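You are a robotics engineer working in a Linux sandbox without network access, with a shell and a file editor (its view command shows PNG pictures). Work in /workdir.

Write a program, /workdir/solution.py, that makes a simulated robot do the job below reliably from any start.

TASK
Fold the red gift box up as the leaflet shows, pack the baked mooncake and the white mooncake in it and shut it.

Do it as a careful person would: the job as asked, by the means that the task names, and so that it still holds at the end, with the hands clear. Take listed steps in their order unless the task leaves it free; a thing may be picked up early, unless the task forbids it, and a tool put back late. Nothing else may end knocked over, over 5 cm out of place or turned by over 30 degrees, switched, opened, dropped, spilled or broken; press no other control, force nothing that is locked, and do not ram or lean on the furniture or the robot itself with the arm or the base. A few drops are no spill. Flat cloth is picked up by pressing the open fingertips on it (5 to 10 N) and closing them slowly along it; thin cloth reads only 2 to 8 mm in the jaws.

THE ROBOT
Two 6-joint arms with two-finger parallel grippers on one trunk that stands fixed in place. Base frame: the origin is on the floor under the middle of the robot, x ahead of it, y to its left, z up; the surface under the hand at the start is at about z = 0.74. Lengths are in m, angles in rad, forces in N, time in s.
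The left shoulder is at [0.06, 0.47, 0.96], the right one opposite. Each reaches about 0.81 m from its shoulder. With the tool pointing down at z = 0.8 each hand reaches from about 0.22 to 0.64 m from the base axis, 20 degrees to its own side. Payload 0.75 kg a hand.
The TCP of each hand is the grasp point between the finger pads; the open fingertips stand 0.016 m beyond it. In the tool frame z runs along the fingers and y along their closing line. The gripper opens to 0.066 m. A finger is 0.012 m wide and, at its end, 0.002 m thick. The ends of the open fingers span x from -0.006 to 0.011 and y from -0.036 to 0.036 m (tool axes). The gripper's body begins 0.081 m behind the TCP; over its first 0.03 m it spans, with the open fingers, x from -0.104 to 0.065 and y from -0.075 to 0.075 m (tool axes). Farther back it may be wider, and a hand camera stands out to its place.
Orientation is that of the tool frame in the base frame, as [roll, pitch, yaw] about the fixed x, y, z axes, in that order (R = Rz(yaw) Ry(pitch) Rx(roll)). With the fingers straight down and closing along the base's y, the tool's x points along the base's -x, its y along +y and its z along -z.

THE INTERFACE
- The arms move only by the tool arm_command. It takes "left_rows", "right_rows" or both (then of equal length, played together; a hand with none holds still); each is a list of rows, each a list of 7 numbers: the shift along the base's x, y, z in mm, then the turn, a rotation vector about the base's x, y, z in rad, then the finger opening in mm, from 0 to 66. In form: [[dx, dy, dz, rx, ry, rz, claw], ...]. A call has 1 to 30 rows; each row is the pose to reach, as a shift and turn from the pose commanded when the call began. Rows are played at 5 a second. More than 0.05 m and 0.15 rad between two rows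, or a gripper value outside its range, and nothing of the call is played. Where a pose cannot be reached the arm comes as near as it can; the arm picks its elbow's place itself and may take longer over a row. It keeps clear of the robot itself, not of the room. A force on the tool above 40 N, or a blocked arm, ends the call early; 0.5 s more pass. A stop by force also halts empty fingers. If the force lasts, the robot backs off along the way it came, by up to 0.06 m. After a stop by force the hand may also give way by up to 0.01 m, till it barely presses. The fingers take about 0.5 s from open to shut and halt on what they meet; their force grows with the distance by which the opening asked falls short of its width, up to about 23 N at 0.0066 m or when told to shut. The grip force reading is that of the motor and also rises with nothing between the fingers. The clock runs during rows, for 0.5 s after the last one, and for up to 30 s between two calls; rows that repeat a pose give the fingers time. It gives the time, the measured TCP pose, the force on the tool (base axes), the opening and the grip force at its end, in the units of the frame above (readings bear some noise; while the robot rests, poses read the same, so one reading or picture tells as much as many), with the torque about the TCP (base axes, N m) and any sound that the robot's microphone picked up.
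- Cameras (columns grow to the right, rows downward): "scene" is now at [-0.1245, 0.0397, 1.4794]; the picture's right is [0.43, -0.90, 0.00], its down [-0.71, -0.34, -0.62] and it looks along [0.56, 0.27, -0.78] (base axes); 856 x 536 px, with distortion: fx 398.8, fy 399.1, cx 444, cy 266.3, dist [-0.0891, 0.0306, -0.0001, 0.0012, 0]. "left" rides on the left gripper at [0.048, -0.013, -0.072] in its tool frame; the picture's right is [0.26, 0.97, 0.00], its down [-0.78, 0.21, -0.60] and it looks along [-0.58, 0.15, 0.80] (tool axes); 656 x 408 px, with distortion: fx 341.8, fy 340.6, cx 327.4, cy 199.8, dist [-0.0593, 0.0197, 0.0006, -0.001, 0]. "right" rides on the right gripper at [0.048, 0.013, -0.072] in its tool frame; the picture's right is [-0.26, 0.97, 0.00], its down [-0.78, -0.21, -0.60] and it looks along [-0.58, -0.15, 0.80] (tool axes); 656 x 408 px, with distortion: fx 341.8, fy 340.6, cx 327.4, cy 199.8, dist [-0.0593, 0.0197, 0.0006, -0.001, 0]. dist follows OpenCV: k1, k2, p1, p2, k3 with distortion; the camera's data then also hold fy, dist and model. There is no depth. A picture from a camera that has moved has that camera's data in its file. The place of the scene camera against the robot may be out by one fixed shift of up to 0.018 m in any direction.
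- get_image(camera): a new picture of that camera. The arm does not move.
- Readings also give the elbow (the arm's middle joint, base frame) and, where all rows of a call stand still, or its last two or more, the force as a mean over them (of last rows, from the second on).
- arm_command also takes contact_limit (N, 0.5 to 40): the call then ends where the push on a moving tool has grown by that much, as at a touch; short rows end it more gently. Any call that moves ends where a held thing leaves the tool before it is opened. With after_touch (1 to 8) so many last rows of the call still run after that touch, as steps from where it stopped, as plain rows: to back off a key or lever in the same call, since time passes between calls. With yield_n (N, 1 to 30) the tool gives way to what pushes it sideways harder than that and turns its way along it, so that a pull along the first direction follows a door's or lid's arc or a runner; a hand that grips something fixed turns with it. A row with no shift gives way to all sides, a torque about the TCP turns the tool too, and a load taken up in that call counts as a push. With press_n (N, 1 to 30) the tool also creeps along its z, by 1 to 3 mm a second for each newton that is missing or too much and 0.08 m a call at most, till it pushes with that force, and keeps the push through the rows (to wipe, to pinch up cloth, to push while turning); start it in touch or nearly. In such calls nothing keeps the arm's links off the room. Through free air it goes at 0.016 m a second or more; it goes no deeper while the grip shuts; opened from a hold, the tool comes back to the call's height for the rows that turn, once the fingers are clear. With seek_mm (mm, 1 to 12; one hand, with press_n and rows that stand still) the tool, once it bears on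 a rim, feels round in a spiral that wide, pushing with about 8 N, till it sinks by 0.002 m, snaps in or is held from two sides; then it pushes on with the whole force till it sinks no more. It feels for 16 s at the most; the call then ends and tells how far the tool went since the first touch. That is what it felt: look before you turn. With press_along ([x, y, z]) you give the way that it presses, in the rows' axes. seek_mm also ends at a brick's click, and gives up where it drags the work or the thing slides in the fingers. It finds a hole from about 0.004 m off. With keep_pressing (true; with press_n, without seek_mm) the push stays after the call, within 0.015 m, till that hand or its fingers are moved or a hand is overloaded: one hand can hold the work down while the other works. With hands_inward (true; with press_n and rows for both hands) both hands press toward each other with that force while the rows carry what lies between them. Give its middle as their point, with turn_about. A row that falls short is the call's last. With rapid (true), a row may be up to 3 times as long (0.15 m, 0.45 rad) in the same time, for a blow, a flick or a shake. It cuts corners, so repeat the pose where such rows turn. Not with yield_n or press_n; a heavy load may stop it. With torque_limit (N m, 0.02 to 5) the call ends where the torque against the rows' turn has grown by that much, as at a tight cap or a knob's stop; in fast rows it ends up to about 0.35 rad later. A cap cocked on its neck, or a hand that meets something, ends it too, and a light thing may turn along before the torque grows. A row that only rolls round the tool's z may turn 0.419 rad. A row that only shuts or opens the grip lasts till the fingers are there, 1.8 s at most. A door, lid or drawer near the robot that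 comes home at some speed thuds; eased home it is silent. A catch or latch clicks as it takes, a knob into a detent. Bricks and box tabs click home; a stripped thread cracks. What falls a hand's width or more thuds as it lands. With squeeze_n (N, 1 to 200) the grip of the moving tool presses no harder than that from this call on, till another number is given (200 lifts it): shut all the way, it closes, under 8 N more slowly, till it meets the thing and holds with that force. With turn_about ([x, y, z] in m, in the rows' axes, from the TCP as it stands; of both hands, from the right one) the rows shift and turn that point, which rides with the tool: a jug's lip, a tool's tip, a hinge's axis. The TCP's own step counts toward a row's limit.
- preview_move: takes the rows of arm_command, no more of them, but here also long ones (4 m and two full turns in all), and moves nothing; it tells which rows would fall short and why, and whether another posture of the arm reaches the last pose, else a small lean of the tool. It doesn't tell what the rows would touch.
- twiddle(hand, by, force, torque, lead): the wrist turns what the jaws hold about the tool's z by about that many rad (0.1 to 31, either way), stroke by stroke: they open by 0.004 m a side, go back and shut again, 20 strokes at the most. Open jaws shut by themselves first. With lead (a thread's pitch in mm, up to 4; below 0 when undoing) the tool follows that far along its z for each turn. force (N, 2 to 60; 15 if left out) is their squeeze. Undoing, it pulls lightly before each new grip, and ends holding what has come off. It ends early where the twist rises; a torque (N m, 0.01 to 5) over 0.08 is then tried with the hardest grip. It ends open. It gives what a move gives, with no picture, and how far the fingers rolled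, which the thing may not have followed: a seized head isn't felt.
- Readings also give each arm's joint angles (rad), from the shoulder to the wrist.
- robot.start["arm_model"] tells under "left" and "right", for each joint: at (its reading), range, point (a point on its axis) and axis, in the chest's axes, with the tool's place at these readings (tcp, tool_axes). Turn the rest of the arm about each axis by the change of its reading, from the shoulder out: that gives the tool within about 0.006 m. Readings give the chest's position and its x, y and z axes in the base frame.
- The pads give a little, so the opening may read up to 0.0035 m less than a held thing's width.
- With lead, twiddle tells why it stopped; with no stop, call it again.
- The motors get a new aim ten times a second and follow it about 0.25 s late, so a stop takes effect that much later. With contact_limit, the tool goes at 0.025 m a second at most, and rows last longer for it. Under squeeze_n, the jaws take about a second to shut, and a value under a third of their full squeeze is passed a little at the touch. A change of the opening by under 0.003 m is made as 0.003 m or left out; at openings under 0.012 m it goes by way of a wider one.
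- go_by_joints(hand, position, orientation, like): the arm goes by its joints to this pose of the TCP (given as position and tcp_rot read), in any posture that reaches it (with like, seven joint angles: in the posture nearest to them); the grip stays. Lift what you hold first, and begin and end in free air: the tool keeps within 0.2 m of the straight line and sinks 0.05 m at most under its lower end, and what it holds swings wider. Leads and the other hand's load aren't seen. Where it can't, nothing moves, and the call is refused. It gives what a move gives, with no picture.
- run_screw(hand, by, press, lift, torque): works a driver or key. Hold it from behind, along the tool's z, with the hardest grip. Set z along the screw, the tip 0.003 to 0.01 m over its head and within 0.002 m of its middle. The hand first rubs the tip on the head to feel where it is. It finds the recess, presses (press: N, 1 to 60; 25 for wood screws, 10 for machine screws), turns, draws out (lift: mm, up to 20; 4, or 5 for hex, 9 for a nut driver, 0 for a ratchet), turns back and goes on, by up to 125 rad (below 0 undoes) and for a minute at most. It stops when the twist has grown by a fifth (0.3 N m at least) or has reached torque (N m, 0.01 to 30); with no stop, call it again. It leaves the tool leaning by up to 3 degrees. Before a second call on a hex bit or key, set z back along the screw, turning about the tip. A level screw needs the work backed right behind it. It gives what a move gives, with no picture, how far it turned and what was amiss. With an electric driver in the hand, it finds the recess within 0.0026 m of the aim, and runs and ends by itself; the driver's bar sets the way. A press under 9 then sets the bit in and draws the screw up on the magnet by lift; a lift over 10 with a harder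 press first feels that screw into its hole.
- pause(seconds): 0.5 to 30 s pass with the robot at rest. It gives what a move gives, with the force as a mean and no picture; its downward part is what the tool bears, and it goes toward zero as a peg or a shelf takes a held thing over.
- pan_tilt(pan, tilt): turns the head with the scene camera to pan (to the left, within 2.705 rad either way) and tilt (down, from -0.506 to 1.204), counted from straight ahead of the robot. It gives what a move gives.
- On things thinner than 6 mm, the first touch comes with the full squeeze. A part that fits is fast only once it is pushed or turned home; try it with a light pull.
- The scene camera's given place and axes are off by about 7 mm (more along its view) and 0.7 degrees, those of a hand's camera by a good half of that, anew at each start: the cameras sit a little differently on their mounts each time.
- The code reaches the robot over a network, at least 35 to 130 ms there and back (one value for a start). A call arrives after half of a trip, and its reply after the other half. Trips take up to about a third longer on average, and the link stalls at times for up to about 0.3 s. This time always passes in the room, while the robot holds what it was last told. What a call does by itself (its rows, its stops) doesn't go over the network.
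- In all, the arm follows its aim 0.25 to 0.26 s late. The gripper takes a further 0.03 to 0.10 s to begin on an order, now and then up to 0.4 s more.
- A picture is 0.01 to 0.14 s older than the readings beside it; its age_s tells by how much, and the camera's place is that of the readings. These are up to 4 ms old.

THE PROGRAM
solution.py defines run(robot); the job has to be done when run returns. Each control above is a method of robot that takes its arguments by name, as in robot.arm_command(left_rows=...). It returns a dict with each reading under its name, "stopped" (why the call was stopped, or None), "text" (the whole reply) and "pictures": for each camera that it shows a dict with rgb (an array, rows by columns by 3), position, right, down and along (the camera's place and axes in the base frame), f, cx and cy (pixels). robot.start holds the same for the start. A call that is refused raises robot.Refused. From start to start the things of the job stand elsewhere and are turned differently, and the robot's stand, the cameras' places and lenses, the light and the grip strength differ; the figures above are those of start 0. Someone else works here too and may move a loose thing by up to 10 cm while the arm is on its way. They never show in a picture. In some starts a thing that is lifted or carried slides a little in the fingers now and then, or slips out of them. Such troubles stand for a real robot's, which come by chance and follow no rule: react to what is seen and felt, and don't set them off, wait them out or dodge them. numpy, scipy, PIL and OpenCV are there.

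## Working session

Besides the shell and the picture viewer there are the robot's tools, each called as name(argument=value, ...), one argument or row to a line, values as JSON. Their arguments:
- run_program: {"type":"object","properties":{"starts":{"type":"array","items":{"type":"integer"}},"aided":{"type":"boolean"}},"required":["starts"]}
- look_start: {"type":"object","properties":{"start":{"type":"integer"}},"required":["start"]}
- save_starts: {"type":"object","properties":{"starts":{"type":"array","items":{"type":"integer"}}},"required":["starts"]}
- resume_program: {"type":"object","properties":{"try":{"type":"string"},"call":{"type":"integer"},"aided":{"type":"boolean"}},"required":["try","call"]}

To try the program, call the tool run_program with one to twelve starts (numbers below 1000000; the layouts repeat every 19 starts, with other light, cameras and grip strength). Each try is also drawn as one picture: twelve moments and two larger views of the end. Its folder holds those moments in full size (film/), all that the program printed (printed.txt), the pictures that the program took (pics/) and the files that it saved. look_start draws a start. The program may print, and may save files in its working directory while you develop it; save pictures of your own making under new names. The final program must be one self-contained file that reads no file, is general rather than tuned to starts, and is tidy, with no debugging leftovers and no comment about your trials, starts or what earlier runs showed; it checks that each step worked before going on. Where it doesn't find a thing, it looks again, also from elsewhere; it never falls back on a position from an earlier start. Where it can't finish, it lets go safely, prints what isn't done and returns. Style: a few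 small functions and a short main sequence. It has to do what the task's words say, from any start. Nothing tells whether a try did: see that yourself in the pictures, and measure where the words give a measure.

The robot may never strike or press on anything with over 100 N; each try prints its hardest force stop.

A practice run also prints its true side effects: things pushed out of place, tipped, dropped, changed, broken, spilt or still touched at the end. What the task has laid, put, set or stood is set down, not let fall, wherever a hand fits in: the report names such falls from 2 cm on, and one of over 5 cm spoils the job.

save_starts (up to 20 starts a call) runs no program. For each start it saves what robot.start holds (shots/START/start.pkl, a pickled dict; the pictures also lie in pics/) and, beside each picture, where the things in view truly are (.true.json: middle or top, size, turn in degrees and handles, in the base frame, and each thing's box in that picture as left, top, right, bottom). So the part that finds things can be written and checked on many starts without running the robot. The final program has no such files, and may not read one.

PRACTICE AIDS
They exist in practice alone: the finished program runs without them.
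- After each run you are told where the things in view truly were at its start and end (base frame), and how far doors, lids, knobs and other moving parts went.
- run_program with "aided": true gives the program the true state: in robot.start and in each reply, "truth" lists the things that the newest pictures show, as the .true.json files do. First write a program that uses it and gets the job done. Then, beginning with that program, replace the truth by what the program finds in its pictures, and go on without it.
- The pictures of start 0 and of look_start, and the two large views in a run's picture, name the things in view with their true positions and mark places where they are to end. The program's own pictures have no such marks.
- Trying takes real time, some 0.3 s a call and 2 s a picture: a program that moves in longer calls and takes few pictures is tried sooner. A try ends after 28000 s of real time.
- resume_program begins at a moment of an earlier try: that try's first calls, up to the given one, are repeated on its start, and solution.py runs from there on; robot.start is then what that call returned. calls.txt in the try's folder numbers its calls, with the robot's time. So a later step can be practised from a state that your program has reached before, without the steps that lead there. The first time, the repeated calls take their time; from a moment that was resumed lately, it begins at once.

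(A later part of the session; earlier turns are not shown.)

run_program(
  starts=[2,3,6,7,11,13,14,15,17,18,19,35],
  aided=true,
)

```text
start 2: the program ran to its end; ended at 329 s after 177 calls; force stops 0; side effects: none; picture: runs/095_start2/film.png
truly, at the start (base frame, m): red gift box middle [0.37, 0.33, 0.741], turned 56.0 degrees; baked mooncake middle [0.439, -0.107, 0.755], turned -16.0 degrees; red gift box inside top [0.369, 0.33, 0.743], turned 56.0 degrees; white mooncake middle [0.292, 0.063, 0.755], turned -56.0 degrees; red gift box back wall middle [0.306, 0.373, 0.741], turned to -0.0 degrees (shut 90.0, open 0.0); red gift box left side middle [0.31, 0.24, 0.741], turned to -0.0 degrees (shut 90.0, open 0.0); red gift box left back ear middle [0.247, 0.283, 0.741], turned to 0.0 degrees (shut 90.0, open 0.0); red gift box front wall middle [0.434, 0.286, 0.741], turned to -0.0 degrees (shut 90.0, open 0.0); red gift box left front ear middle [0.375, 0.197, 0.741], turned to -0.0 degrees (shut 90.0, open 0.0); red gift box lid middle [0.246, 0.413, 0.741], turned to -0.0 degrees (shut 90.0, open 0.0); red gift box wall top middle [0.458, 0.27, 0.741], turned to -0.0 degrees (shut 90.0, open 0.0); red gift box right side middle [0.43, 0.419, 0.741], turned to -0.0 degrees (shut 90.0, open 0.0); red gift box left lid wing middle [0.191, 0.335, 0.741], turned to 0.0 degrees (shut 90.0, open 0.0); red gift box right back ear middle [0.366, 0.461, 0.741], turned to 0.0 degrees (shut 90.0, open 0.0); red gift box inner wall middle [0.482, 0.255, 0.741], turned to -0.0 degrees (shut 90.0, open 0.0); red gift box right front ear middle [0.494, 0.375, 0.741], turned to -0.0 degrees (shut 90.0, open 0.0)
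truly, at the end (base frame, m): red gift box middle [0.37, 0.33, 0.741], turned 56.0 degrees; baked mooncake middle [0.439, -0.107, 0.755], turned -16.0 degrees; red gift box inside top [0.369, 0.33, 0.743], turned 56.0 degrees; white mooncake middle [0.292, 0.063, 0.755], turned -56.0 degrees; red gift box back wall middle [0.306, 0.373, 0.741], turned to -0.0 degrees (shut 90.0, open 0.0); red gift box lid middle [0.246, 0.413, 0.741], turned to -0.0 degrees (shut 90.0, open 0.0); red gift box left back ear middle [0.247, 0.283, 0.741], turned to 0.0 degrees (shut 90.0, open 0.0); red gift box right back ear middle [0.366, 0.461, 0.741], turned to 0.0 degrees (shut 90.0, open 0.0); red gift box left lid wing middle [0.191, 0.335, 0.741], turned to 0.0 degrees (shut 90.0, open 0.0); red gift box right lid wing middle [0.297, 0.492, 0.741], turned to 0.0 degrees (shut 90.0, open 0.0); red gift box lid flap middle [0.19, 0.45, 0.741], turned to -0.0 degrees (shut 90.0, open 0.0); red gift box left side middle [0.31, 0.24, 0.741], turned to -0.0 degrees (shut 90.0, open 0.0); red gift box right side middle [0.43, 0.419, 0.741], turned to -0.0 degrees (shut 90.0, open 0.0); red gift box front wall middle [0.434, 0.286, 0.741], turned to -0.0 degrees (shut 90.0, open 0.0); red gift box wall top middle [0.458, 0.27, 0.741], turned to -0.0 degrees (shut 90.0, open 0.0); red gift box left front ear middle [0.375, 0.197, 0.741], turned to -0.0 degrees (shut 90.0, open 0.0)
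truly, parts that move: red gift box back wall turns from 90 (shut) to 0 (open) degrees: -0 at the start, -0 to -0 on the way, -0 at the end; red gift box left side turns from 90 (shut) to 0 (open) degrees: -0 at the start, -0 to -0 on the way, -0 at the end; red gift box left back ear turns from 90 (shut) to 0 (open) degrees: 0 at the start, 0 to 0 on the way, 0 at the end; red gift box front wall turns from 90 (shut) to 0 (open) degrees: -0 at the start, -0 to -0 on the way, -0 at the end; red gift box left front ear turns from 90 (shut) to 0 (open) degrees: -0 at the start, -0 to -0 on the way, -0 at the end; red gift box lid turns from 90 (shut) to 0 (open) degrees: -0 at the start, -0 to -0 on the way, -0 at the end; red gift box wall top turns from 90 (shut) to 0 (open) degrees: -0 at the start, -0 to -0 on the way, -0 at the end; red gift box right side turns from 90 (shut) to 0 (open) degrees: -0 at the start, -0 to -0 on the way, -0 at the end
TROUBLE get_bearings () the right arm stopped short: stopped in row 11 (right hand): the arm was blocked; the commanded pose is no
TROUBLE get_bearings () cannot make out the box's bottom |  box [370. 330. 741.] 56 t0
TROUBLE get_bearings () cannot make out the box's bottom |  box [370. 330. 741.] 56 t0
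TROUBLE get_bearings () cannot make out the box's bottom |  box [370. 330. 741.] 56 t0
TROUBLE get_bearings () cannot make out the box's bottom |  box [370. 330. 741.] 56 t0
TROUBLE get_bearings () cannot make out the box's bottom |  box [370. 330. 741.] 56 t0
Not done (cannot make out the box's bottom): get_bearings, lay_out, lift_edge top, crease side+, crease side-, fold_ear fear+, fol

start 3: the program ran to its end; ended at 1446 s after 770 calls; force stops 0; side effects: none; picture: runs/095_start3/film.png
truly, at the start (base frame, m): red gift box middle [0.429, 0.227, 0.741], turned -102.0 degrees; baked mooncake middle [0.336, 0.006, 0.755], turned 37.0 degrees; red gift box inside top [0.431, 0.227, 0.743], turned -102.0 degrees; white mooncake middle [0.435, -0.06, 0.755], turned 73.0 degrees; red gift box left front ear middle [0.375, 0.347, 0.741], turned to -0.0 degrees (shut 90.0, open 0.0); red gift box front wall middle [0.353, 0.243, 0.741], turned to -0.0 degrees (shut 90.0, open 0.0); red gift box wall top middle [0.325, 0.248, 0.741], turned to -0.0 degrees (shut 90.0, open 0.0); red gift box left side middle [0.451, 0.332, 0.741], turned to -0.0 degrees (shut 90.0, open 0.0); red gift box inner wall middle [0.297, 0.254, 0.741], turned to -0.0 degrees (shut 90.0, open 0.0); red gift box left back ear middle [0.526, 0.316, 0.741], turned to 0.0 degrees (shut 90.0, open 0.0); red gift box back wall middle [0.505, 0.211, 0.741], turned to -0.0 degrees (shut 90.0, open 0.0); red gift box right front ear middle [0.331, 0.138, 0.741], turned to -0.0 degrees (shut 90.0, open 0.0); red gift box right side middle [0.407, 0.122, 0.741], turned to -0.0 degrees (shut 90.0, open 0.0); red gift box left lid wing middle [0.597, 0.289, 0.741],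 turned to 0.0 degrees (shut 90.0, open 0.0); red gift box right back ear middle [0.482, 0.107, 0.741], turned to 0.0 degrees (shut 90.0, open 0.0); red gift box lid middle [0.575, 0.197, 0.741], turned to -0.0 degrees (shut 90.0, open 0.0)
truly, at the end (base frame, m): red gift box middle [0.401, -0.072, 0.741], turned 0.0 degrees; baked mooncake middle [0.373, -0.066, 0.758], turned 39.0 degrees; red gift box wall top middle [0.401, -0.121, 0.792], turned to 91.9 degrees (shut 90.0, open 0.0); red gift box front wall middle [0.401, -0.124, 0.767], turned to 89.4 degrees (shut 90.0, open 0.0); red gift box inner wall middle [0.401, -0.117, 0.767], turned to 87.3 degrees (shut 90.0, open 0.0); red gift box lid flap middle [0.401, -0.113, 0.768], turned to 85.3 degrees (shut 90.0, open 0.0); red gift box left side middle [0.319, -0.073, 0.767], turned to 90.3 degrees (shut 90.0, open 0.0); red gift box left lid wing middle [0.324, -0.067, 0.773], turned to 92.4 degrees (shut 90.0, open 0.0); red gift box lid middle [0.401, -0.065, 0.791], turned to 94.4 degrees (shut 90.0, open 0.0); red gift box right front ear middle [0.453, -0.121, 0.767], turned to 89.6 degrees (shut 90.0, open 0.0); red gift box right lid wing middle [0.475, -0.067, 0.773], turned to 97.6 degrees (shut 90.0, open 0.0); red gift box back wall middle [0.401, -0.02, 0.767], turned to 87.7 degrees (shut 90.0, open 0.0); red gift box right side middle [0.482, -0.072, 0.767], turned to 90.2 degrees (shut 90.0, open 0.0); red gift box right back ear middle [0.453, -0.024, 0.767], turned to 89.5 degrees (shut 90.0, open 0.0); altar set leaflet middle [0.641, -0.18, 0.873], turned 90.0 degrees; gift box leaflet middle [0.613, 0.619, 0.873], turned -99.0 degrees
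truly, parts that move: red gift box left front ear turns from 90 (shut) to 0 (open) degrees: -0 at the start, -72.7 to 165.8 on the way, 89.6 at the end; red gift box front wall turns from 90 (shut) to 0 (open) degrees: -0 at the start, -0.2 to 90.6 on the way, 89.4 at the end; red gift box wall top turns from 90 (shut) to 0 (open) degrees: -0 at the start, -0 to 98.2 on the way, 91.9 at the end; red gift box left side turns from 90 (shut) to 0 (open) degrees: -0 at the start, -0 to 159.2 on the way, 90.3 at the end; red gift box inner wall turns from 90 (shut) to 0 (open) degrees: -0 at the start, -1.4 to 108.8 on the way, 87.3 at the end; red gift box left back ear turns from 90 (shut) to 0 (open) degrees: 0 at the start, -72.7 to 162.1 on the way, 89.5 at the end; red gift box back wall turns from 90 (shut) to 0 (open) degrees: -0 at the start, -0.1 to 90.5 on the way, 87.7 at the end; red gift box right front ear turns from 90 (shut) to 0 (open) degrees: -0 at the start, -59.4 to 166.9 on the way, 89.6 at the end
TROUBLE pack_cake ('white',) the right arm stopped short: stopped in row 6 (right hand): the held thing left the tool; the command
shut back=90 flap=84 lid=92 | back=87.7 lid=94.4 flap=85.3 wing+=97.6 wing-=92.4 bear+=89.5 front=89.4 tab [-44.06, 0.31]

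start 6: the program ran to its end; ended at 1426 s after 734 calls; force stops 0; side effects: none; picture: runs/095_start6/film.png
truly, at the start (base frame, m): red gift box middle [0.396, 0.261, 0.741], turned 78.0 degrees; baked mooncake middle [0.351, 0.107, 0.755], turned -108.0 degrees; red gift box inside top [0.394, 0.261, 0.743], turned 78.0 degrees; white mooncake middle [0.43, -0.065, 0.755], turned 90.0 degrees; red gift box left back ear middle [0.299, 0.172, 0.741], turned to 0.0 degrees (shut 90.0, open 0.0); red gift box left side middle [0.374, 0.156, 0.741], turned to -0.0 degrees (shut 90.0, open 0.0); red gift box left lid wing middle [0.228, 0.199, 0.741], turned to 0.0 degrees (shut 90.0, open 0.0); red gift box left front ear middle [0.45, 0.14, 0.741], turned to -0.0 degrees (shut 90.0, open 0.0); red gift box right back ear middle [0.342, 0.381, 0.741], turned to 0.0 degrees (shut 90.0, open 0.0); red gift box back wall middle [0.32, 0.276, 0.741], turned to -0.0 degrees (shut 90.0, open 0.0); red gift box right lid wing middle [0.266, 0.384, 0.741], turned to 0.0 degrees (shut 90.0, open 0.0); red gift box right side middle [0.417, 0.366, 0.741], turned to -0.0 degrees (shut 90.0, open 0.0); red gift box lid middle [0.25, 0.291, 0.741], turned to -0.0 degrees (shut 90.0, open 0.0); red gift box right front ear middle [0.493, 0.35, 0.741], turned to -0.0 degrees (shut 90.0, open 0.0); red gift box front wall middle [0.471, 0.245, 0.741], turned to -0.0 degrees (shut 90.0, open 0.0); red gift box wall top middle [0.5, 0.239, 0.741], turned to -0.0 degrees (shut 90.0, open 0.0)
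truly, at the end (base frame, m): red gift box middle [0.398, -0.089, 0.741], turned 0.0 degrees; red gift box wall top middle [0.398, -0.138, 0.793], turned to 89.3 degrees (shut 90.0, open 0.0); red gift box front wall middle [0.398, -0.141, 0.767], turned to 89.4 degrees (shut 90.0, open 0.0); red gift box inner wall middle [0.398, -0.134, 0.767], turned to 89.9 degrees (shut 90.0, open 0.0); red gift box lid flap middle [0.398, -0.129, 0.77], turned to 86.3 degrees (shut 90.0, open 0.0); red gift box left lid wing middle [0.322, -0.084, 0.774], turned to 91.5 degrees (shut 90.0, open 0.0); red gift box left side middle [0.317, -0.089, 0.767], turned to 90.4 degrees (shut 90.0, open 0.0); red gift box lid middle [0.398, -0.082, 0.792], turned to 93.4 degrees (shut 90.0, open 0.0); red gift box left back ear middle [0.346, -0.041, 0.767], turned to 89.5 degrees (shut 90.0, open 0.0); red gift box right lid wing middle [0.473, -0.084, 0.774], turned to 97.3 degrees (shut 90.0, open 0.0); red gift box back wall middle [0.398, -0.037, 0.767], turned to 87.6 degrees (shut 90.0, open 0.0); red gift box right side middle [0.48, -0.089, 0.767], turned to 90.5 degrees (shut 90.0, open 0.0); red gift box right back ear middle [0.451, -0.041, 0.767], turned to 89.5 degrees (shut 90.0, open 0.0); altar set leaflet middle [0.641, -0.08, 0.873], turned 90.0 degrees
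truly, parts that move: red gift box left back ear turns from 90 (shut) to 0 (open) degrees: 0 at the start, -71.4 to 162.8 on the way, 89.5 at the end; red gift box left side turns from 90 (shut) to 0 (open) degrees: -0 at the start, -0 to 158.8 on the way, 90.4 at the end; red gift box left lid wing turns from 90 (shut) to 0 (open) degrees: 0 at the start, 0 to 162.4 on the way, 91.5 at the end; red gift box left front ear turns from 90 (shut) to 0 (open) degrees: -0 at the start, -71.5 to 167 on the way, 89.6 at the end; red gift box right back ear turns from 90 (shut) to 0 (open) degrees: 0 at the start, -77.3 to 168.1 on the way, 89.5 at the end; red gift box back wall turns from 90 (shut) to 0 (open) degrees: -0 at the start, -0.1 to 90.6 on the way, 87.6 at the end; red gift box right lid wing turns from 90 (shut) to 0 (open) degrees: 0 at the start, 0 to 172 on the way, 97.3 at the end; red gift box right side turns from 90 (shut) to 0 (open) degrees: -0 at the start, -0 to 160.6 on the way, 90.5 at the end
shut back=89 flap=84 lid=93 | back=87.6 lid=93.4 flap=86.3 wing+=97.3 wing-=91.5 bear-=89.5 front=89.4 tab [-44.06, 0.62]

start 7: the program ran to its end; ended at 1437 s after 750 calls; force stops 0; side effects: none; picture: runs/095_start7/film.png
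truly, at the start (base frame, m): red gift box middle [0.469, 0.355, 0.741], turned -105.0 degrees; baked mooncake middle [0.485, 0.03, 0.755], turned -172.0 degrees; red gift box inside top [0.47, 0.354, 0.743], turned -105.0 degrees; white mooncake middle [0.378, -0.022, 0.755], turned 160.0 degrees; red gift box inner wall middle [0.339, 0.391, 0.741], turned to -0.0 degrees (shut 90.0, open 0.0); red gift box wall top middle [0.366, 0.383, 0.741], turned to -0.0 degrees (shut 90.0, open 0.0); red gift box front wall middle [0.394, 0.376, 0.741], turned to -0.0 degrees (shut 90.0, open 0.0); red gift box right front ear middle [0.365, 0.272, 0.741], turned to -0.0 degrees (shut 90.0, open 0.0); red gift box left front ear middle [0.422, 0.479, 0.741], turned to -0.0 degrees (shut 90.0, open 0.0); red gift box right side middle [0.44, 0.252, 0.741], turned to -0.0 degrees (shut 90.0, open 0.0); red gift box left side middle [0.497, 0.458, 0.741], turned to -0.0 degrees (shut 90.0, open 0.0); red gift box back wall middle [0.543, 0.334, 0.741], turned to -0.0 degrees (shut 90.0, open 0.0); red gift box right back ear middle [0.514, 0.231, 0.741], turned to 0.0 degrees (shut 90.0, open 0.0); red gift box left back ear middle [0.571, 0.438, 0.741], turned to 0.0 degrees (shut 90.0, open 0.0); red gift box lid middle [0.612, 0.315, 0.741], turned to -0.0 degrees (shut 90.0, open 0.0); red gift box right lid wing middle [0.589, 0.223, 0.741], turned to 0.0 degrees (shut 90.0, open 0.0)
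truly, at the end (base frame, m): red gift box middle [0.405, -0.071, 0.741], turned 0.0 degrees; red gift box wall top middle [0.406, -0.12, 0.793], turned to 88.8 degrees (shut 90.0, open 0.0); red gift box front wall middle [0.406, -0.123, 0.767], turned to 89.4 degrees (shut 90.0, open 0.0); red gift box inner wall middle [0.406, -0.116, 0.767], turned to 90.4 degrees (shut 90.0, open 0.0); red gift box lid flap middle [0.405, -0.111, 0.765], turned to 83.3 degrees (shut 90.0, open 0.0); red gift box left side middle [0.324, -0.071, 0.767], turned to 90.4 degrees (shut 90.0, open 0.0); red gift box left lid wing middle [0.329, -0.066, 0.772], turned to 92.2 degrees (shut 90.0, open 0.0); red gift box lid middle [0.405, -0.064, 0.789], turned to 96.3 degrees (shut 90.0, open 0.0); red gift box left back ear middle [0.352, -0.023, 0.767], turned to 89.5 degrees (shut 90.0, open 0.0); red gift box back wall middle [0.405, -0.019, 0.767], turned to 87.8 degrees (shut 90.0, open 0.0); red gift box right lid wing middle [0.482, -0.065, 0.772], turned to 92.6 degrees (shut 90.0, open 0.0); red gift box right side middle [0.487, -0.071, 0.767], turned to 90.5 degrees (shut 90.0, open 0.0); red gift box right back ear middle [0.458, -0.022, 0.767], turned to 89.5 degrees (shut 90.0, open 0.0)
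truly, parts that move: red gift box inner wall turns from 90 (shut) to 0 (open) degrees: -0 at the start, -1.4 to 108.9 on the way, 90.4 at the end; red gift box wall top turns from 90 (shut) to 0 (open) degrees: -0 at the start, -0 to 98.4 on the way, 88.8 at the end; red gift box front wall turns from 90 (shut) to 0 (open) degrees: -0 at the start, -0.2 to 90.6 on the way, 89.4 at the end; red gift box right front ear turns from 90 (shut) to 0 (open) degrees: -0 at the start, -77.7 to 168 on the way, 89.6 at the end; red gift box left front ear turns from 90 (shut) to 0 (open) degrees: -0 at the start, -71 to 167.6 on the way, 89.6 at the end; red gift box right side turns from 90 (shut) to 0 (open) degrees: -0 at the start, -0 to 160.8 on the way, 90.5 at the end; red gift box left side turns from 90 (shut) to 0 (open) degrees: -0 at the start, -0 to 158.7 on the way, 90.4 at the end; red gift box back wall turns from 90 (shut) to 0 (open) degrees: -0 at the start, -0.2 to 90.5 on the way, 87.8 at the end
TROUBLE raise_back () the right arm stopped short: out of reach | back=16 flap=50 box [403. -73. 741.] -1 t0
shut back=90 flap=84 lid=94 | back=87.8 lid=96.3 flap=83.3 wing+=92.6 wing-=92.2 bear+=89.5 bear-=89.5 front=89.4 tab [-44.06, 0.6

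start 11: the program ran to its end; ended at 1744 s after 881 calls; force stops 3, the hardest at 40 N; side effects: none; picture: runs/095_start11/film.png
truly, at the start (base frame, m): red gift box middle [0.384, 0.244, 0.741], turned 144.0 degrees; baked mooncake middle [0.442, -0.091, 0.755], turned -170.0 degrees; red gift box inside top [0.383, 0.243, 0.743], turned 144.0 degrees; white mooncake middle [0.365, -0.066, 0.755], turned 91.0 degrees; red gift box left lid wing middle [0.37, 0.066, 0.741], turned to 0.0 degrees (shut 90.0, open 0.0); red gift box right side middle [0.297, 0.308, 0.741], turned to -0.0 degrees (shut 90.0, open 0.0); red gift box back wall middle [0.338, 0.182, 0.741], turned to -0.0 degrees (shut 90.0, open 0.0); red gift box right back ear middle [0.252, 0.246, 0.741], turned to 0.0 degrees (shut 90.0, open 0.0); red gift box lid flap middle [0.255, 0.07, 0.741], turned to -0.0 degrees (shut 90.0, open 0.0); red gift box front wall middle [0.429, 0.307, 0.741], turned to -0.0 degrees (shut 90.0, open 0.0); red gift box right front ear middle [0.343, 0.37, 0.741], turned to -0.0 degrees (shut 90.0, open 0.0); red gift box lid middle [0.295, 0.124, 0.741], turned to -0.0 degrees (shut 90.0, open 0.0); red gift box wall top middle [0.446, 0.33, 0.741], turned to -0.0 degrees (shut 90.0, open 0.0); red gift box right lid wing middle [0.218, 0.178, 0.741], turned to 0.0 degrees (shut 90.0, open 0.0); red gift box left side middle [0.47, 0.181, 0.741], turned to -0.0 degrees (shut 90.0, open 0.0); red gift box left back ear middle [0.424, 0.119, 0.741], turned to 0.0 degrees (shut 90.0, open 0.0)
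truly, at the end (base frame, m): red gift box middle [0.404, -0.078, 0.741], turned 0.0 degrees; white mooncake middle [0.436, -0.073, 0.758], turned 92.0 degrees; red gift box left front ear middle [0.352, -0.127, 0.767], turned to 89.6 degrees (shut 90.0, open 0.0); red gift box wall top middle [0.404, -0.127, 0.793], turned to 81.3 degrees (shut 90.0, open 0.0); red gift box front wall middle [0.404, -0.13, 0.767], turned to 89.5 degrees (shut 90.0, open 0.0); red gift box inner wall middle [0.404, -0.123, 0.768], turned to 97.8 degrees (shut 90.0, open 0.0); red gift box lid flap middle [0.404, -0.118, 0.765], turned to 83.4 degrees (shut 90.0, open 0.0); red gift box left side middle [0.323, -0.078, 0.767], turned to 90.4 degrees (shut 90.0, open 0.0); red gift box left lid wing middle [0.328, -0.072, 0.772], turned to 93.1 degrees (shut 90.0, open 0.0); red gift box lid middle [0.404, -0.071, 0.789], turned to 96.3 degrees (shut 90.0, open 0.0); red gift box right front ear middle [0.456, -0.127, 0.767], turned to 89.6 degrees (shut 90.0, open 0.0); red gift box back wall middle [0.404, -0.026, 0.767], turned to 87.8 degrees (shut 90.0, open 0.0); red gift box right lid wing middle [0.479, -0.072, 0.772], turned to 97.6 degrees (shut 90.0, open 0.0); red gift box right side middle [0.485, -0.078, 0.767], turned to 90.3 degrees (shut 90.0, open 0.0); red gift box right back ear middle [0.457, -0.03, 0.767], turned to 89.5 degrees (shut 90.0, open 0.0); altar set leaflet middle [0.641, -0.18, 0.873], turned 90.0 degrees
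truly, parts that move: red gift box left lid wing turns from 90 (shut) to 0 (open) degrees: 0 at the start, 0 to 167.9 on the way, 93.1 at the end; red gift box right side turns from 90 (shut) to 0 (open) degrees: -0 at the start, -0 to 151.1 on the way, 90.3 at the end; red gift box back wall turns from 90 (shut) to 0 (open) degrees: -0 at the start, -0.3 to 90.5 on the way, 87.8 at the end; red gift box right back ear turns from 90 (shut) to 0 (open) degrees: 0 at the start, -39.9 to 167.1 on the way, 89.5 at the end; red gift box lid flap turns from 90 (shut) to 0 (open) degrees: -0 at the start, -0 to 103.3 on the way, 83.4 at the end; red gift box front wall turns from 90 (shut) to 0 (open) degrees: -0 at the start, -0.3 to 90.6 on the way, 89.5 at the end; red gift box right front ear turns from 90 (shut) to 0 (open) degrees: -0 at the start, -45.8 to 166.6 on the way, 89.6 at the end; red gift box lid turns from 90 (shut) to 0 (open) degrees: -0 at the start, -0.5 to 96.3 on the way, 96.3 at the end
TROUBLE lay_out () the left arm stopped short: stopped in row 5 (left hand): the force on the tool passed its limit at 40 N (the r
TROUBLE lay_out () the left arm stopped short: stopped in row 7 (left hand): the force on the tool passed its limit at 40 N (the r
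TROUBLE lay_out () the left arm stopped short: stopped in row 7 (left hand): the force on the tool passed its limit at 40 N (the r
shut back=91 flap=84 lid=93 | back=87.8 lid=96.3 flap=83.4 wing+=97.6 wing-=93.1 front=89.5 tab [-44.06, 1.55]

start 13: the program ran to its end; ended at 1538 s after 803 calls; force stops 0; side effects: none; picture: runs/095_start13/film.png
truly, at the start (base frame, m): red gift box middle [0.569, 0.347, 0.741], turned 71.0 degrees; baked mooncake middle [0.463, 0.074, 0.755], turned -168.0 degrees; red gift box inside top [0.567, 0.348, 0.743], turned 71.0 degrees; white mooncake middle [0.389, -0.032, 0.755], turned 44.0 degrees; red gift box lid middle [0.428, 0.396, 0.741], turned to -0.0 degrees (shut 90.0, open 0.0); red gift box lid flap middle [0.364, 0.419, 0.741], turned to -0.0 degrees (shut 90.0, open 0.0); red gift box left lid wing middle [0.395, 0.308, 0.741], turned to 0.0 degrees (shut 90.0, open 0.0); red gift box back wall middle [0.496, 0.373, 0.741], turned to -0.0 degrees (shut 90.0, open 0.0); red gift box left back ear middle [0.461, 0.271, 0.741], turned to 0.0 degrees (shut 90.0, open 0.0); red gift box right lid wing middle [0.457, 0.486, 0.741], turned to 0.0 degrees (shut 90.0, open 0.0); red gift box right back ear middle [0.531, 0.474, 0.741], turned to 0.0 degrees (shut 90.0, open 0.0); red gift box left side middle [0.534, 0.246, 0.741], turned to -0.0 degrees (shut 90.0, open 0.0); red gift box right side middle [0.604, 0.449, 0.741], turned to -0.0 degrees (shut 90.0, open 0.0); red gift box front wall middle [0.642, 0.322, 0.741], turned to -0.0 degrees (shut 90.0, open 0.0); red gift box left front ear middle [0.607, 0.221, 0.741], turned to -0.0 degrees (shut 90.0, open 0.0); red gift box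 wall top middle [0.669, 0.312, 0.741], turned to -0.0 degrees (shut 90.0, open 0.0)
truly, at the end (base frame, m): red gift box middle [0.416, -0.071, 0.741], turned 1.0 degrees; red gift box wall top middle [0.417, -0.12, 0.793], turned to 89.0 degrees (shut 90.0, open 0.0); red gift box front wall middle [0.417, -0.123, 0.767], turned to 89.4 degrees (shut 90.0, open 0.0); red gift box inner wall middle [0.417, -0.116, 0.767], turned to 90.2 degrees (shut 90.0, open 0.0); red gift box lid flap middle [0.417, -0.112, 0.769], turned to 85.8 degrees (shut 90.0, open 0.0); red gift box left side middle [0.335, -0.073, 0.767], turned to 90.1 degrees (shut 90.0, open 0.0); red gift box left lid wing middle [0.34, -0.068, 0.774], turned to 92.6 degrees (shut 90.0, open 0.0); red gift box lid middle [0.416, -0.064, 0.791], turned to 93.9 degrees (shut 90.0, open 0.0); red gift box right front ear middle [0.469, -0.119, 0.767], turned to 89.6 degrees (shut 90.0, open 0.0); red gift box back wall middle [0.415, -0.019, 0.767], turned to 87.6 degrees (shut 90.0, open 0.0); red gift box right lid wing middle [0.491, -0.065, 0.774], turned to 94.5 degrees (shut 90.0, open 0.0); red gift box right side middle [0.497, -0.07, 0.767], turned to 90.7 degrees (shut 90.0, open 0.0); red gift box right back ear middle [0.468, -0.022, 0.767], turned to 89.5 degrees (shut 90.0, open 0.0)
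truly, parts that move: red gift box lid turns from 90 (shut) to 0 (open) degrees: -0 at the start, -1.6 to 93.9 on the way, 93.9 at the end; red gift box lid flap turns from 90 (shut) to 0 (open) degrees: -0 at the start, -0 to 110.3 on the way, 85.8 at the end; red gift box left lid wing turns from 90 (shut) to 0 (open) degrees: 0 at the start, 0 to 167.8 on the way, 92.6 at the end; red gift box back wall turns from 90 (shut) to 0 (open) degrees: -0 at the start, -0.1 to 90.5 on the way, 87.6 at the end; red gift box left back ear turns from 90 (shut) to 0 (open) degrees: 0 at the start, -72.4 to 163.3 on the way, 89.5 at the end; red gift box right lid wing turns from 90 (shut) to 0 (open) degrees: 0 at the start, 0 to 167.3 on the way, 94.5 at the end; red gift box right back ear turns from 90 (shut) to 0 (open) degrees: 0 at the start, -64.2 to 168.2 on the way, 89.5 at the end; red gift box left side turns from 90 (shut) to 0 (open) degrees: -0 at the start, -0 to 159.1 on the way, 90.1 at the end
TROUBLE lay_out () the baked cake is not where it should be |  box [569. 347. 741.] 71 t0
TROUBLE raise_back () cannot make out the box's back and lid | back=32 flap=47 box [406. -89. 741.] -2 t0
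shut back=90 flap=84 lid=91 | back=87.6 lid=93.9 flap=85.8 wing+=94.5 wing-=92.6 bear-=89.5 front=89.4 tab [-44.06, 0.65]

start 14: the program ran to its end; ended at 1579 s after 806 calls; force stops 0; side effects: none; picture: runs/095_start14/film.png
truly, at the start (base frame, m): red gift box middle [0.4, 0.252, 0.741], turned -85.0 degrees; baked mooncake middle [0.474, 0.043, 0.755], turned 11.0 degrees; red gift box inside top [0.402, 0.253, 0.743], turned -85.0 degrees; white mooncake middle [0.444, -0.14, 0.755], turned -34.0 degrees; red gift box front wall middle [0.323, 0.245, 0.741], turned to -0.0 degrees (shut 90.0, open 0.0); red gift box left side middle [0.39, 0.359, 0.741], turned to -0.0 degrees (shut 90.0, open 0.0); red gift box left front ear middle [0.313, 0.352, 0.741], turned to -0.0 degrees (shut 90.0, open 0.0); red gift box wall top middle [0.295, 0.242, 0.741], turned to -0.0 degrees (shut 90.0, open 0.0); red gift box inner wall middle [0.266, 0.24, 0.741], turned to -0.0 degrees (shut 90.0, open 0.0); red gift box back wall middle [0.477, 0.26, 0.741], turned to -0.0 degrees (shut 90.0, open 0.0); red gift box left back ear middle [0.466, 0.366, 0.741], turned to 0.0 degrees (shut 90.0, open 0.0); red gift box right side middle [0.411, 0.146, 0.741], turned to -0.0 degrees (shut 90.0, open 0.0); red gift box right front ear middle [0.333, 0.138, 0.741], turned to -0.0 degrees (shut 90.0, open 0.0); red gift box lid middle [0.549, 0.267, 0.741], turned to -0.0 degrees (shut 90.0, open 0.0); red gift box right back ear middle [0.487, 0.153, 0.741], turned to 0.0 degrees (shut 90.0, open 0.0); red gift box left lid wing middle [0.542, 0.361, 0.741], turned to 0.0 degrees (shut 90.0, open 0.0)
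truly, at the end (base frame, m): red gift box middle [0.41, -0.072, 0.741], turned 0.0 degrees; red gift box wall top middle [0.41, -0.121, 0.793], turned to 86.2 degrees (shut 90.0, open 0.0); red gift box front wall middle [0.41, -0.124, 0.767], turned to 89.4 degrees (shut 90.0, open 0.0); red gift box inner wall middle [0.41, -0.117, 0.768], turned to 93.0 degrees (shut 90.0, open 0.0); red gift box lid flap middle [0.41, -0.112, 0.769], turned to 85.8 degrees (shut 90.0, open 0.0); red gift box left side middle [0.328, -0.072, 0.767], turned to 90.4 degrees (shut 90.0, open 0.0); red gift box left lid wing middle [0.333, -0.067, 0.774], turned to 92.4 degrees (shut 90.0, open 0.0); red gift box lid middle [0.41, -0.065, 0.791], turned to 93.9 degrees (shut 90.0, open 0.0); red gift box left back ear middle [0.357, -0.024, 0.767], turned to 89.5 degrees (shut 90.0, open 0.0); red gift box right lid wing middle [0.485, -0.067, 0.774], turned to 94.5 degrees (shut 90.0, open 0.0); red gift box back wall middle [0.41, -0.019, 0.767], turned to 87.6 degrees (shut 90.0, open 0.0); red gift box right side middle [0.491, -0.072, 0.767], turned to 90.2 degrees (shut 90.0, open 0.0); altar set leaflet middle [0.641, -0.13, 0.873], turned 90.0 degrees; gift box leaflet middle [0.629, 0.618, 0.873], turned -94.0 degrees
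truly, parts that move: red gift box front wall turns from 90 (shut) to 0 (open) degrees: -0 at the start, -0.2 to 90.6 on the way, 89.4 at the end; red gift box left side turns from 90 (shut) to 0 (open) degrees: -0 at the start, -0 to 159.4 on the way, 90.4 at the end; red gift box left front ear turns from 90 (shut) to 0 (open) degrees: -0 at the start, -73.5 to 167.6 on the way, 89.6 at the end; red gift box wall top turns from 90 (shut) to 0 (open) degrees: -0 at the start, -0 to 97.9 on the way, 86.2 at the end; red gift box inner wall turns from 90 (shut) to 0 (open) degrees: -0 at the start, -1.3 to 108.9 on the way, 93 at the end; red gift box back wall turns from 90 (shut) to 0 (open) degrees: -0 at the start, -0.3 to 90.5 on the way, 87.6 at the end; red gift box left back ear turns from 90 (shut) to 0 (open) degrees: 0 at the start, -73.4 to 167 on the way, 89.5 at the end; red gift box right side turns from 90 (shut) to 0 (open) degrees: -0 at the start, -0 to 150 on the way, 90.2 at the end
shut back=90 flap=84 lid=91 | back=87.6 lid=93.9 flap=85.8 wing+=94.5 wing-=92.4 front=89.4 tab [-44.08, 0.98]

start 15: the program ran to its end; ended at 1692 s after 859 calls; force stops 1, the hardest at 40 N; side effects: none; picture: runs/095_start15/film.png
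truly, at the start (base frame, m): red gift box middle [0.422, 0.168, 0.741], turned -74.0 degrees; baked mooncake middle [0.483, -0.116, 0.755], turned 177.0 degrees; red gift box inside top [0.423, 0.168, 0.743], turned -74.0 degrees; white mooncake middle [0.385, -0.075, 0.755], turned 59.0 degrees; red gift box right front ear middle [0.377, 0.043, 0.741], turned to -0.0 degrees (shut 90.0, open 0.0); red gift box left side middle [0.391, 0.271, 0.741], turned to -0.0 degrees (shut 90.0, open 0.0); red gift box left front ear middle [0.317, 0.249, 0.741], turned to -0.0 degrees (shut 90.0, open 0.0); red gift box left back ear middle [0.465, 0.292, 0.741], turned to 0.0 degrees (shut 90.0, open 0.0); red gift box right side middle [0.452, 0.065, 0.741], turned to -0.0 degrees (shut 90.0, open 0.0); red gift box front wall middle [0.347, 0.146, 0.741], turned to -0.0 degrees (shut 90.0, open 0.0); red gift box back wall middle [0.496, 0.19, 0.741], turned to -0.0 degrees (shut 90.0, open 0.0); red gift box wall top middle [0.32, 0.138, 0.741], turned to -0.0 degrees (shut 90.0, open 0.0); red gift box left lid wing middle [0.54, 0.301, 0.741], turned to 0.0 degrees (shut 90.0, open 0.0); red gift box inner wall middle [0.292, 0.13, 0.741], turned to -0.0 degrees (shut 90.0, open 0.0); red gift box right back ear middle [0.525, 0.087, 0.741], turned to 0.0 degrees (shut 90.0, open 0.0); red gift box lid middle [0.565, 0.21, 0.741], turned to -0.0 degrees (shut 90.0, open 0.0)
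truly, at the end (base frame, m): red gift box middle [0.405, -0.074, 0.741], turned -1.0 degrees; red gift box wall top middle [0.404, -0.122, 0.793], turned to 84.6 degrees (shut 90.0, open 0.0); red gift box front wall middle [0.404, -0.126, 0.767], turned to 89.5 degrees (shut 90.0, open 0.0); red gift box inner wall middle [0.404, -0.118, 0.768], turned to 94.6 degrees (shut 90.0, open 0.0); red gift box lid flap middle [0.404, -0.114, 0.77], turned to 86.2 degrees (shut 90.0, open 0.0); red gift box left side middle [0.323, -0.072, 0.767], turned to 89.9 degrees (shut 90.0, open 0.0); red gift box left lid wing middle [0.328, -0.067, 0.774], turned to 90.7 degrees (shut 90.0, open 0.0); red gift box lid middle [0.405, -0.067, 0.792], turned to 93.5 degrees (shut 90.0, open 0.0); red gift box right front ear middle [0.456, -0.123, 0.767], turned to 89.6 degrees (shut 90.0, open 0.0); red gift box right lid wing middle [0.48, -0.07, 0.774], turned to 97.3 degrees (shut 90.0, open 0.0); red gift box back wall middle [0.406, -0.021, 0.767], turned to 87.6 degrees (shut 90.0, open 0.0); red gift box right side middle [0.486, -0.075, 0.767], turned to 90.5 degrees (shut 90.0, open 0.0); red gift box right back ear middle [0.459, -0.026, 0.767], turned to 89.5 degrees (shut 90.0, open 0.0); altar set leaflet middle [0.691, -0.23, 0.873], turned 90.0 degrees
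truly, parts that move: red gift box right front ear turns from 90 (shut) to 0 (open) degrees: -0 at the start, -78.2 to 164.7 on the way, 89.6 at the end; red gift box left side turns from 90 (shut) to 0 (open) degrees: -0 at the start, -0 to 158.7 on the way, 89.9 at the end; red gift box left front ear turns from 90 (shut) to 0 (open) degrees: -0 at the start, -71.2 to 163.8 on the way, 89.6 at the end; red gift box left back ear turns from 90 (shut) to 0 (open) degrees: 0 at the start, -71.1 to 164.8 on the way, 89.5 at the end; red gift box right side turns from 90 (shut) to 0 (open) degrees: -0 at the start, -0 to 160.9 on the way, 90.5 at the end; red gift box front wall turns from 90 (shut) to 0 (open) degrees: -0 at the start, -0.9 to 90.5 on the way, 89.5 at the end; red gift box back wall turns from 90 (shut) to 0 (open) degrees: -0 at the start, -0.2 to 90.6 on the way, 87.6 at the end; red gift box wall top turns from 90 (shut) to 0 (open) degrees: -0 at the start, -0 to 88 on the way, 84.6 at the end
TROUBLE lay_out () the left arm stopped short: stopped in row 26 (left hand): the force on the tool passed its limit at 40 N (the 
shut back=89 flap=84 lid=93 | back=87.6 lid=93.5 flap=86.2 wing+=97.3 wing-=90.7 bear-=89.5 front=89.5 tab [-44.1, 1.16]

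start 17: the program ran to its end; ended at 1740 s after 877 calls; force stops 5, the hardest at 46 N; side effects: none; picture: runs/095_start17/film.png
truly, at the start (base frame, m): red gift box middle [0.415, 0.246, 0.741], turned 156.0 degrees; baked mooncake middle [0.45, -0.065, 0.755], turned -84.0 degrees; red gift box inside top [0.414, 0.244, 0.743], turned 156.0 degrees; white mooncake middle [0.45, -0.201, 0.755], turned 5.0 degrees; red gift box lid flap middle [0.327, 0.048, 0.741], turned to -0.0 degrees (shut 90.0, open 0.0); red gift box left lid wing middle [0.439, 0.069, 0.741], turned to 0.0 degrees (shut 90.0, open 0.0); red gift box lid middle [0.354, 0.11, 0.741], turned to -0.0 degrees (shut 90.0, open 0.0); red gift box right side middle [0.317, 0.29, 0.741], turned to -0.0 degrees (shut 90.0, open 0.0); red gift box right front ear middle [0.349, 0.36, 0.741], turned to -0.0 degrees (shut 90.0, open 0.0); red gift box front wall middle [0.447, 0.316, 0.741], turned to -0.0 degrees (shut 90.0, open 0.0); red gift box wall top middle [0.458, 0.343, 0.741], turned to -0.0 degrees (shut 90.0, open 0.0); red gift box right back ear middle [0.286, 0.219, 0.741], turned to 0.0 degrees (shut 90.0, open 0.0); red gift box inner wall middle [0.47, 0.369, 0.741], turned to -0.0 degrees (shut 90.0, open 0.0); red gift box back wall middle [0.383, 0.175, 0.741], turned to -0.0 degrees (shut 90.0, open 0.0); red gift box right lid wing middle [0.267, 0.146, 0.741], turned to 0.0 degrees (shut 90.0, open 0.0); altar set leaflet middle [0.641, -0.18, 0.873], turned 90.0 degrees
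truly, at the end (base frame, m): red gift box middle [0.4, -0.077, 0.741], turned 0.0 degrees; red gift box wall top middle [0.4, -0.125, 0.793], turned to 81.5 degrees (shut 90.0, open 0.0); red gift box front wall middle [0.4, -0.129, 0.767], turned to 89.5 degrees (shut 90.0, open 0.0); red gift box inner wall middle [0.4, -0.122, 0.768], turned to 97.6 degrees (shut 90.0, open 0.0); red gift box lid flap middle [0.4, -0.117, 0.77], turned to 86.7 degrees (shut 90.0, open 0.0); red gift box left lid wing middle [0.324, -0.072, 0.774], turned to 92.3 degrees (shut 90.0, open 0.0); red gift box left side middle [0.318, -0.077, 0.767], turned to 90.3 degrees (shut 90.0, open 0.0); red gift box lid middle [0.4, -0.07, 0.792], turned to 93.1 degrees (shut 90.0, open 0.0); red gift box left back ear middle [0.347, -0.029, 0.767], turned to 89.5 degrees (shut 90.0, open 0.0); red gift box right lid wing middle [0.475, -0.072, 0.775], turned to 95.0 degrees (shut 90.0, open 0.0); red gift box back wall middle [0.4, -0.024, 0.767], turned to 87.6 degrees (shut 90.0, open 0.0); red gift box right side middle [0.481, -0.076, 0.767], turned to 90.5 degrees (shut 90.0, open 0.0); red gift box right back ear middle [0.452, -0.028, 0.767], turned to 89.5 degrees (shut 90.0, open 0.0); altar set leaflet middle [0.641, -0.18, 0.873], turned 90.0 degrees; gift box leaflet middle [0.649, 0.58, 0.873], turned -90.0 degrees
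truly, parts that move: red gift box lid flap turns from 90 (shut) to 0 (open) degrees: -0 at the start, -0 to 120.9 on the way, 86.7 at the end; red gift box left lid wing turns from 90 (shut) to 0 (open) degrees: 0 at the start, 0 to 162.7 on the way, 92.3 at the end; red gift box lid turns from 90 (shut) to 0 (open) degrees: -0 at the start, -0.3 to 93.1 on the way, 93.1 at the end; red gift box right side turns from 90 (shut) to 0 (open) degrees: -0 at the start, -0 to 156.7 on the way, 90.5 at the end; red gift box right front ear turns from 90 (shut) to 0 (open) degrees: -0 at the start, -64.7 to 167.8 on the way, 89.6 at the end; red gift box front wall turns from 90 (shut) to 0 (open) degrees: -0 at the start, -0.2 to 90.6 on the way, 89.5 at the end; red gift box wall top turns from 90 (shut) to 0 (open) degrees: -0 at the start, -0 to 98.2 on the way, 81.5 at the end; red gift box right back ear turns from 90 (shut) to 0 (open) degrees: 0 at the start, -58.1 to 165.5 on the way, 89.5 at the end
TROUBLE lay_out () the left arm stopped short: stopped in row 5 (left hand): the force on the tool passed its limit at 45 N (the r
TROUBLE lay_out () the left arm stopped short: stopped in row 5 (left hand): the force on the tool passed its limit at 46 N (the r
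TROUBLE lay_out () the left arm stopped short: stopped in row 5 (left hand): the force on the tool passed its limit at 44 N (the r
TROUBLE lay_out () the left arm stopped short: stopped in row 5 (left hand): the force on the tool passed its limit at 44 N (the r
TROUBLE lay_out () the left arm stopped short: stopped in row 5 (left hand): the force on the tool passed its limit at 43 N (the r
shut back=90 flap=84 lid=90 | back=87.6 lid=93.1 flap=86.7 wing+=95.0 wing-=92.3 front=89.5 tab [-44.06, 1.53]

start 18: the program ran to its end; ended at 1466 s after 732 calls; force stops 0; side effects: none; picture: runs/095_start18/film.png
truly, at the start (base frame, m): red gift box middle [0.5, 0.284, 0.741], turned -74.0 degrees; baked mooncake middle [0.466, 0.067, 0.755], turned -120.0 degrees; red gift box inside top [0.502, 0.284, 0.743], turned -74.0 degrees; white mooncake middle [0.364, 0.069, 0.755], turned 90.0 degrees; red gift box left front ear middle [0.396, 0.365, 0.741], turned to -0.0 degrees (shut 90.0, open 0.0); red gift box left side middle [0.471, 0.387, 0.741], turned to -0.0 degrees (shut 90.0, open 0.0); red gift box front wall middle [0.426, 0.262, 0.741], turned to -0.0 degrees (shut 90.0, open 0.0); red gift box wall top middle [0.398, 0.254, 0.741], turned to -0.0 degrees (shut 90.0, open 0.0); red gift box inner wall middle [0.371, 0.246, 0.741], turned to -0.0 degrees (shut 90.0, open 0.0); red gift box left back ear middle [0.544, 0.408, 0.741], turned to 0.0 degrees (shut 90.0, open 0.0); red gift box back wall middle [0.575, 0.305, 0.741], turned to -0.0 degrees (shut 90.0, open 0.0); red gift box left lid wing middle [0.62, 0.416, 0.741], turned to 0.0 degrees (shut 90.0, open 0.0); red gift box right front ear middle [0.456, 0.159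, 0.741], turned to -0.0 degrees (shut 90.0, open 0.0); red gift box right side middle [0.53, 0.181, 0.741], turned to -0.0 degrees (shut 90.0, open 0.0); red gift box lid middle [0.644, 0.325, 0.741], turned to -0.0 degrees (shut 90.0, open 0.0); red gift box right back ear middle [0.604, 0.202, 0.741], turned to 0.0 degrees (shut 90.0, open 0.0)
truly, at the end (base frame, m): red gift box wall top middle [0.42, -0.109, 0.793], turned to 84.9 degrees (shut 90.0, open 0.0); red gift box front wall middle [0.42, -0.112, 0.767], turned to 89.5 degrees (shut 90.0, open 0.0); red gift box inner wall middle [0.42, -0.105, 0.768], turned to 94.3 degrees (shut 90.0, open 0.0); red gift box lid flap middle [0.419, -0.101, 0.77], turned to 86.6 degrees (shut 90.0, open 0.0); red gift box left side middle [0.336, -0.065, 0.767], turned to 90.5 degrees (shut 90.0, open 0.0); red gift box left lid wing middle [0.34, -0.06, 0.774], turned to 88.6 degrees (shut 90.0, open 0.0); red gift box lid middle [0.417, -0.053, 0.792], turned to 93.2 degrees (shut 90.0, open 0.0); red gift box left back ear middle [0.362, -0.015, 0.767], turned to 89.5 degrees (shut 90.0, open 0.0); red gift box back wall middle [0.414, -0.008, 0.767], turned to 87.6 degrees (shut 90.0, open 0.0); red gift box right lid wing middle [0.492, -0.051, 0.774], turned to 96.6 degrees (shut 90.0, open 0.0); red gift box right side middle [0.498, -0.056, 0.767], turned to 90.5 degrees (shut 90.0, open 0.0)
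truly, parts that move: red gift box left front ear turns from 90 (shut) to 0 (open) degrees: -0 at the start, -71.7 to 166.9 on the way, 89.6 at the end; red gift box left side turns from 90 (shut) to 0 (open) degrees: -0 at the start, -0 to 158.9 on the way, 90.5 at the end; red gift box front wall turns from 90 (shut) to 0 (open) degrees: -0 at the start, -0.1 to 90.6 on the way, 89.5 at the end; red gift box wall top turns from 90 (shut) to 0 (open) degrees: -0 at the start, -0 to 98.1 on the way, 84.9 at the end; red gift box inner wall turns from 90 (shut) to 0 (open) degrees: -0 at the start, -1.4 to 109.2 on the way, 94.3 at the end; red gift box left back ear turns from 90 (shut) to 0 (open) degrees: 0 at the start, -71.6 to 167 on the way, 89.5 at the end; red gift box back wall turns from 90 (shut) to 0 (open) degrees: -0 at the start, -0.2 to 90.5 on the way, 87.6 at the end; red gift box left lid wing turns from 90 (shut) to 0 (open) degrees: 0 at the start, 0 to 161.2 on the way, 88.6 at the end
shut back=91 flap=84 lid=92 | back=87.6 lid=93.2 flap=86.6 wing+=96.6 wing-=88.6 bear-=89.5 front=89.5 tab [-44.09, 1.13]

start 19: the program ran to its end; ended at 1699 s after 854 calls; force stops 0; side effects: none; picture: runs/095_start19/film.png
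truly, at the start (base frame, m): red gift box middle [0.414, 0.255, 0.741], turned 141.0 degrees; baked mooncake middle [0.396, -0.024, 0.755], turned 17.0 degrees; red gift box inside top [0.413, 0.254, 0.743], turned 141.0 degrees; white mooncake middle [0.411, -0.13, 0.755], turned -55.0 degrees; red gift box back wall middle [0.366, 0.195, 0.741], turned to -0.0 degrees (shut 90.0, open 0.0); red gift box right back ear middle [0.283, 0.262, 0.741], turned to 0.0 degrees (shut 90.0, open 0.0); red gift box right side middle [0.331, 0.322, 0.741], turned to -0.0 degrees (shut 90.0, open 0.0); red gift box right lid wing middle [0.246, 0.196, 0.741], turned to 0.0 degrees (shut 90.0, open 0.0); red gift box lid middle [0.321, 0.139, 0.741], turned to -0.0 degrees (shut 90.0, open 0.0); red gift box front wall middle [0.463, 0.315, 0.741], turned to -0.0 degrees (shut 90.0, open 0.0); red gift box right front ear middle [0.38, 0.383, 0.741], turned to -0.0 degrees (shut 90.0, open 0.0); red gift box lid flap middle [0.279, 0.086, 0.741], turned to -0.0 degrees (shut 90.0, open 0.0); red gift box left back ear middle [0.45, 0.128, 0.741], turned to 0.0 degrees (shut 90.0, open 0.0); red gift box wall top middle [0.481, 0.338, 0.741], turned to -0.0 degrees (shut 90.0, open 0.0); red gift box left side middle [0.498, 0.188, 0.741], turned to -0.0 degrees (shut 90.0, open 0.0); red gift box left lid wing middle [0.393, 0.078, 0.741], turned to 0.0 degrees (shut 90.0, open 0.0)
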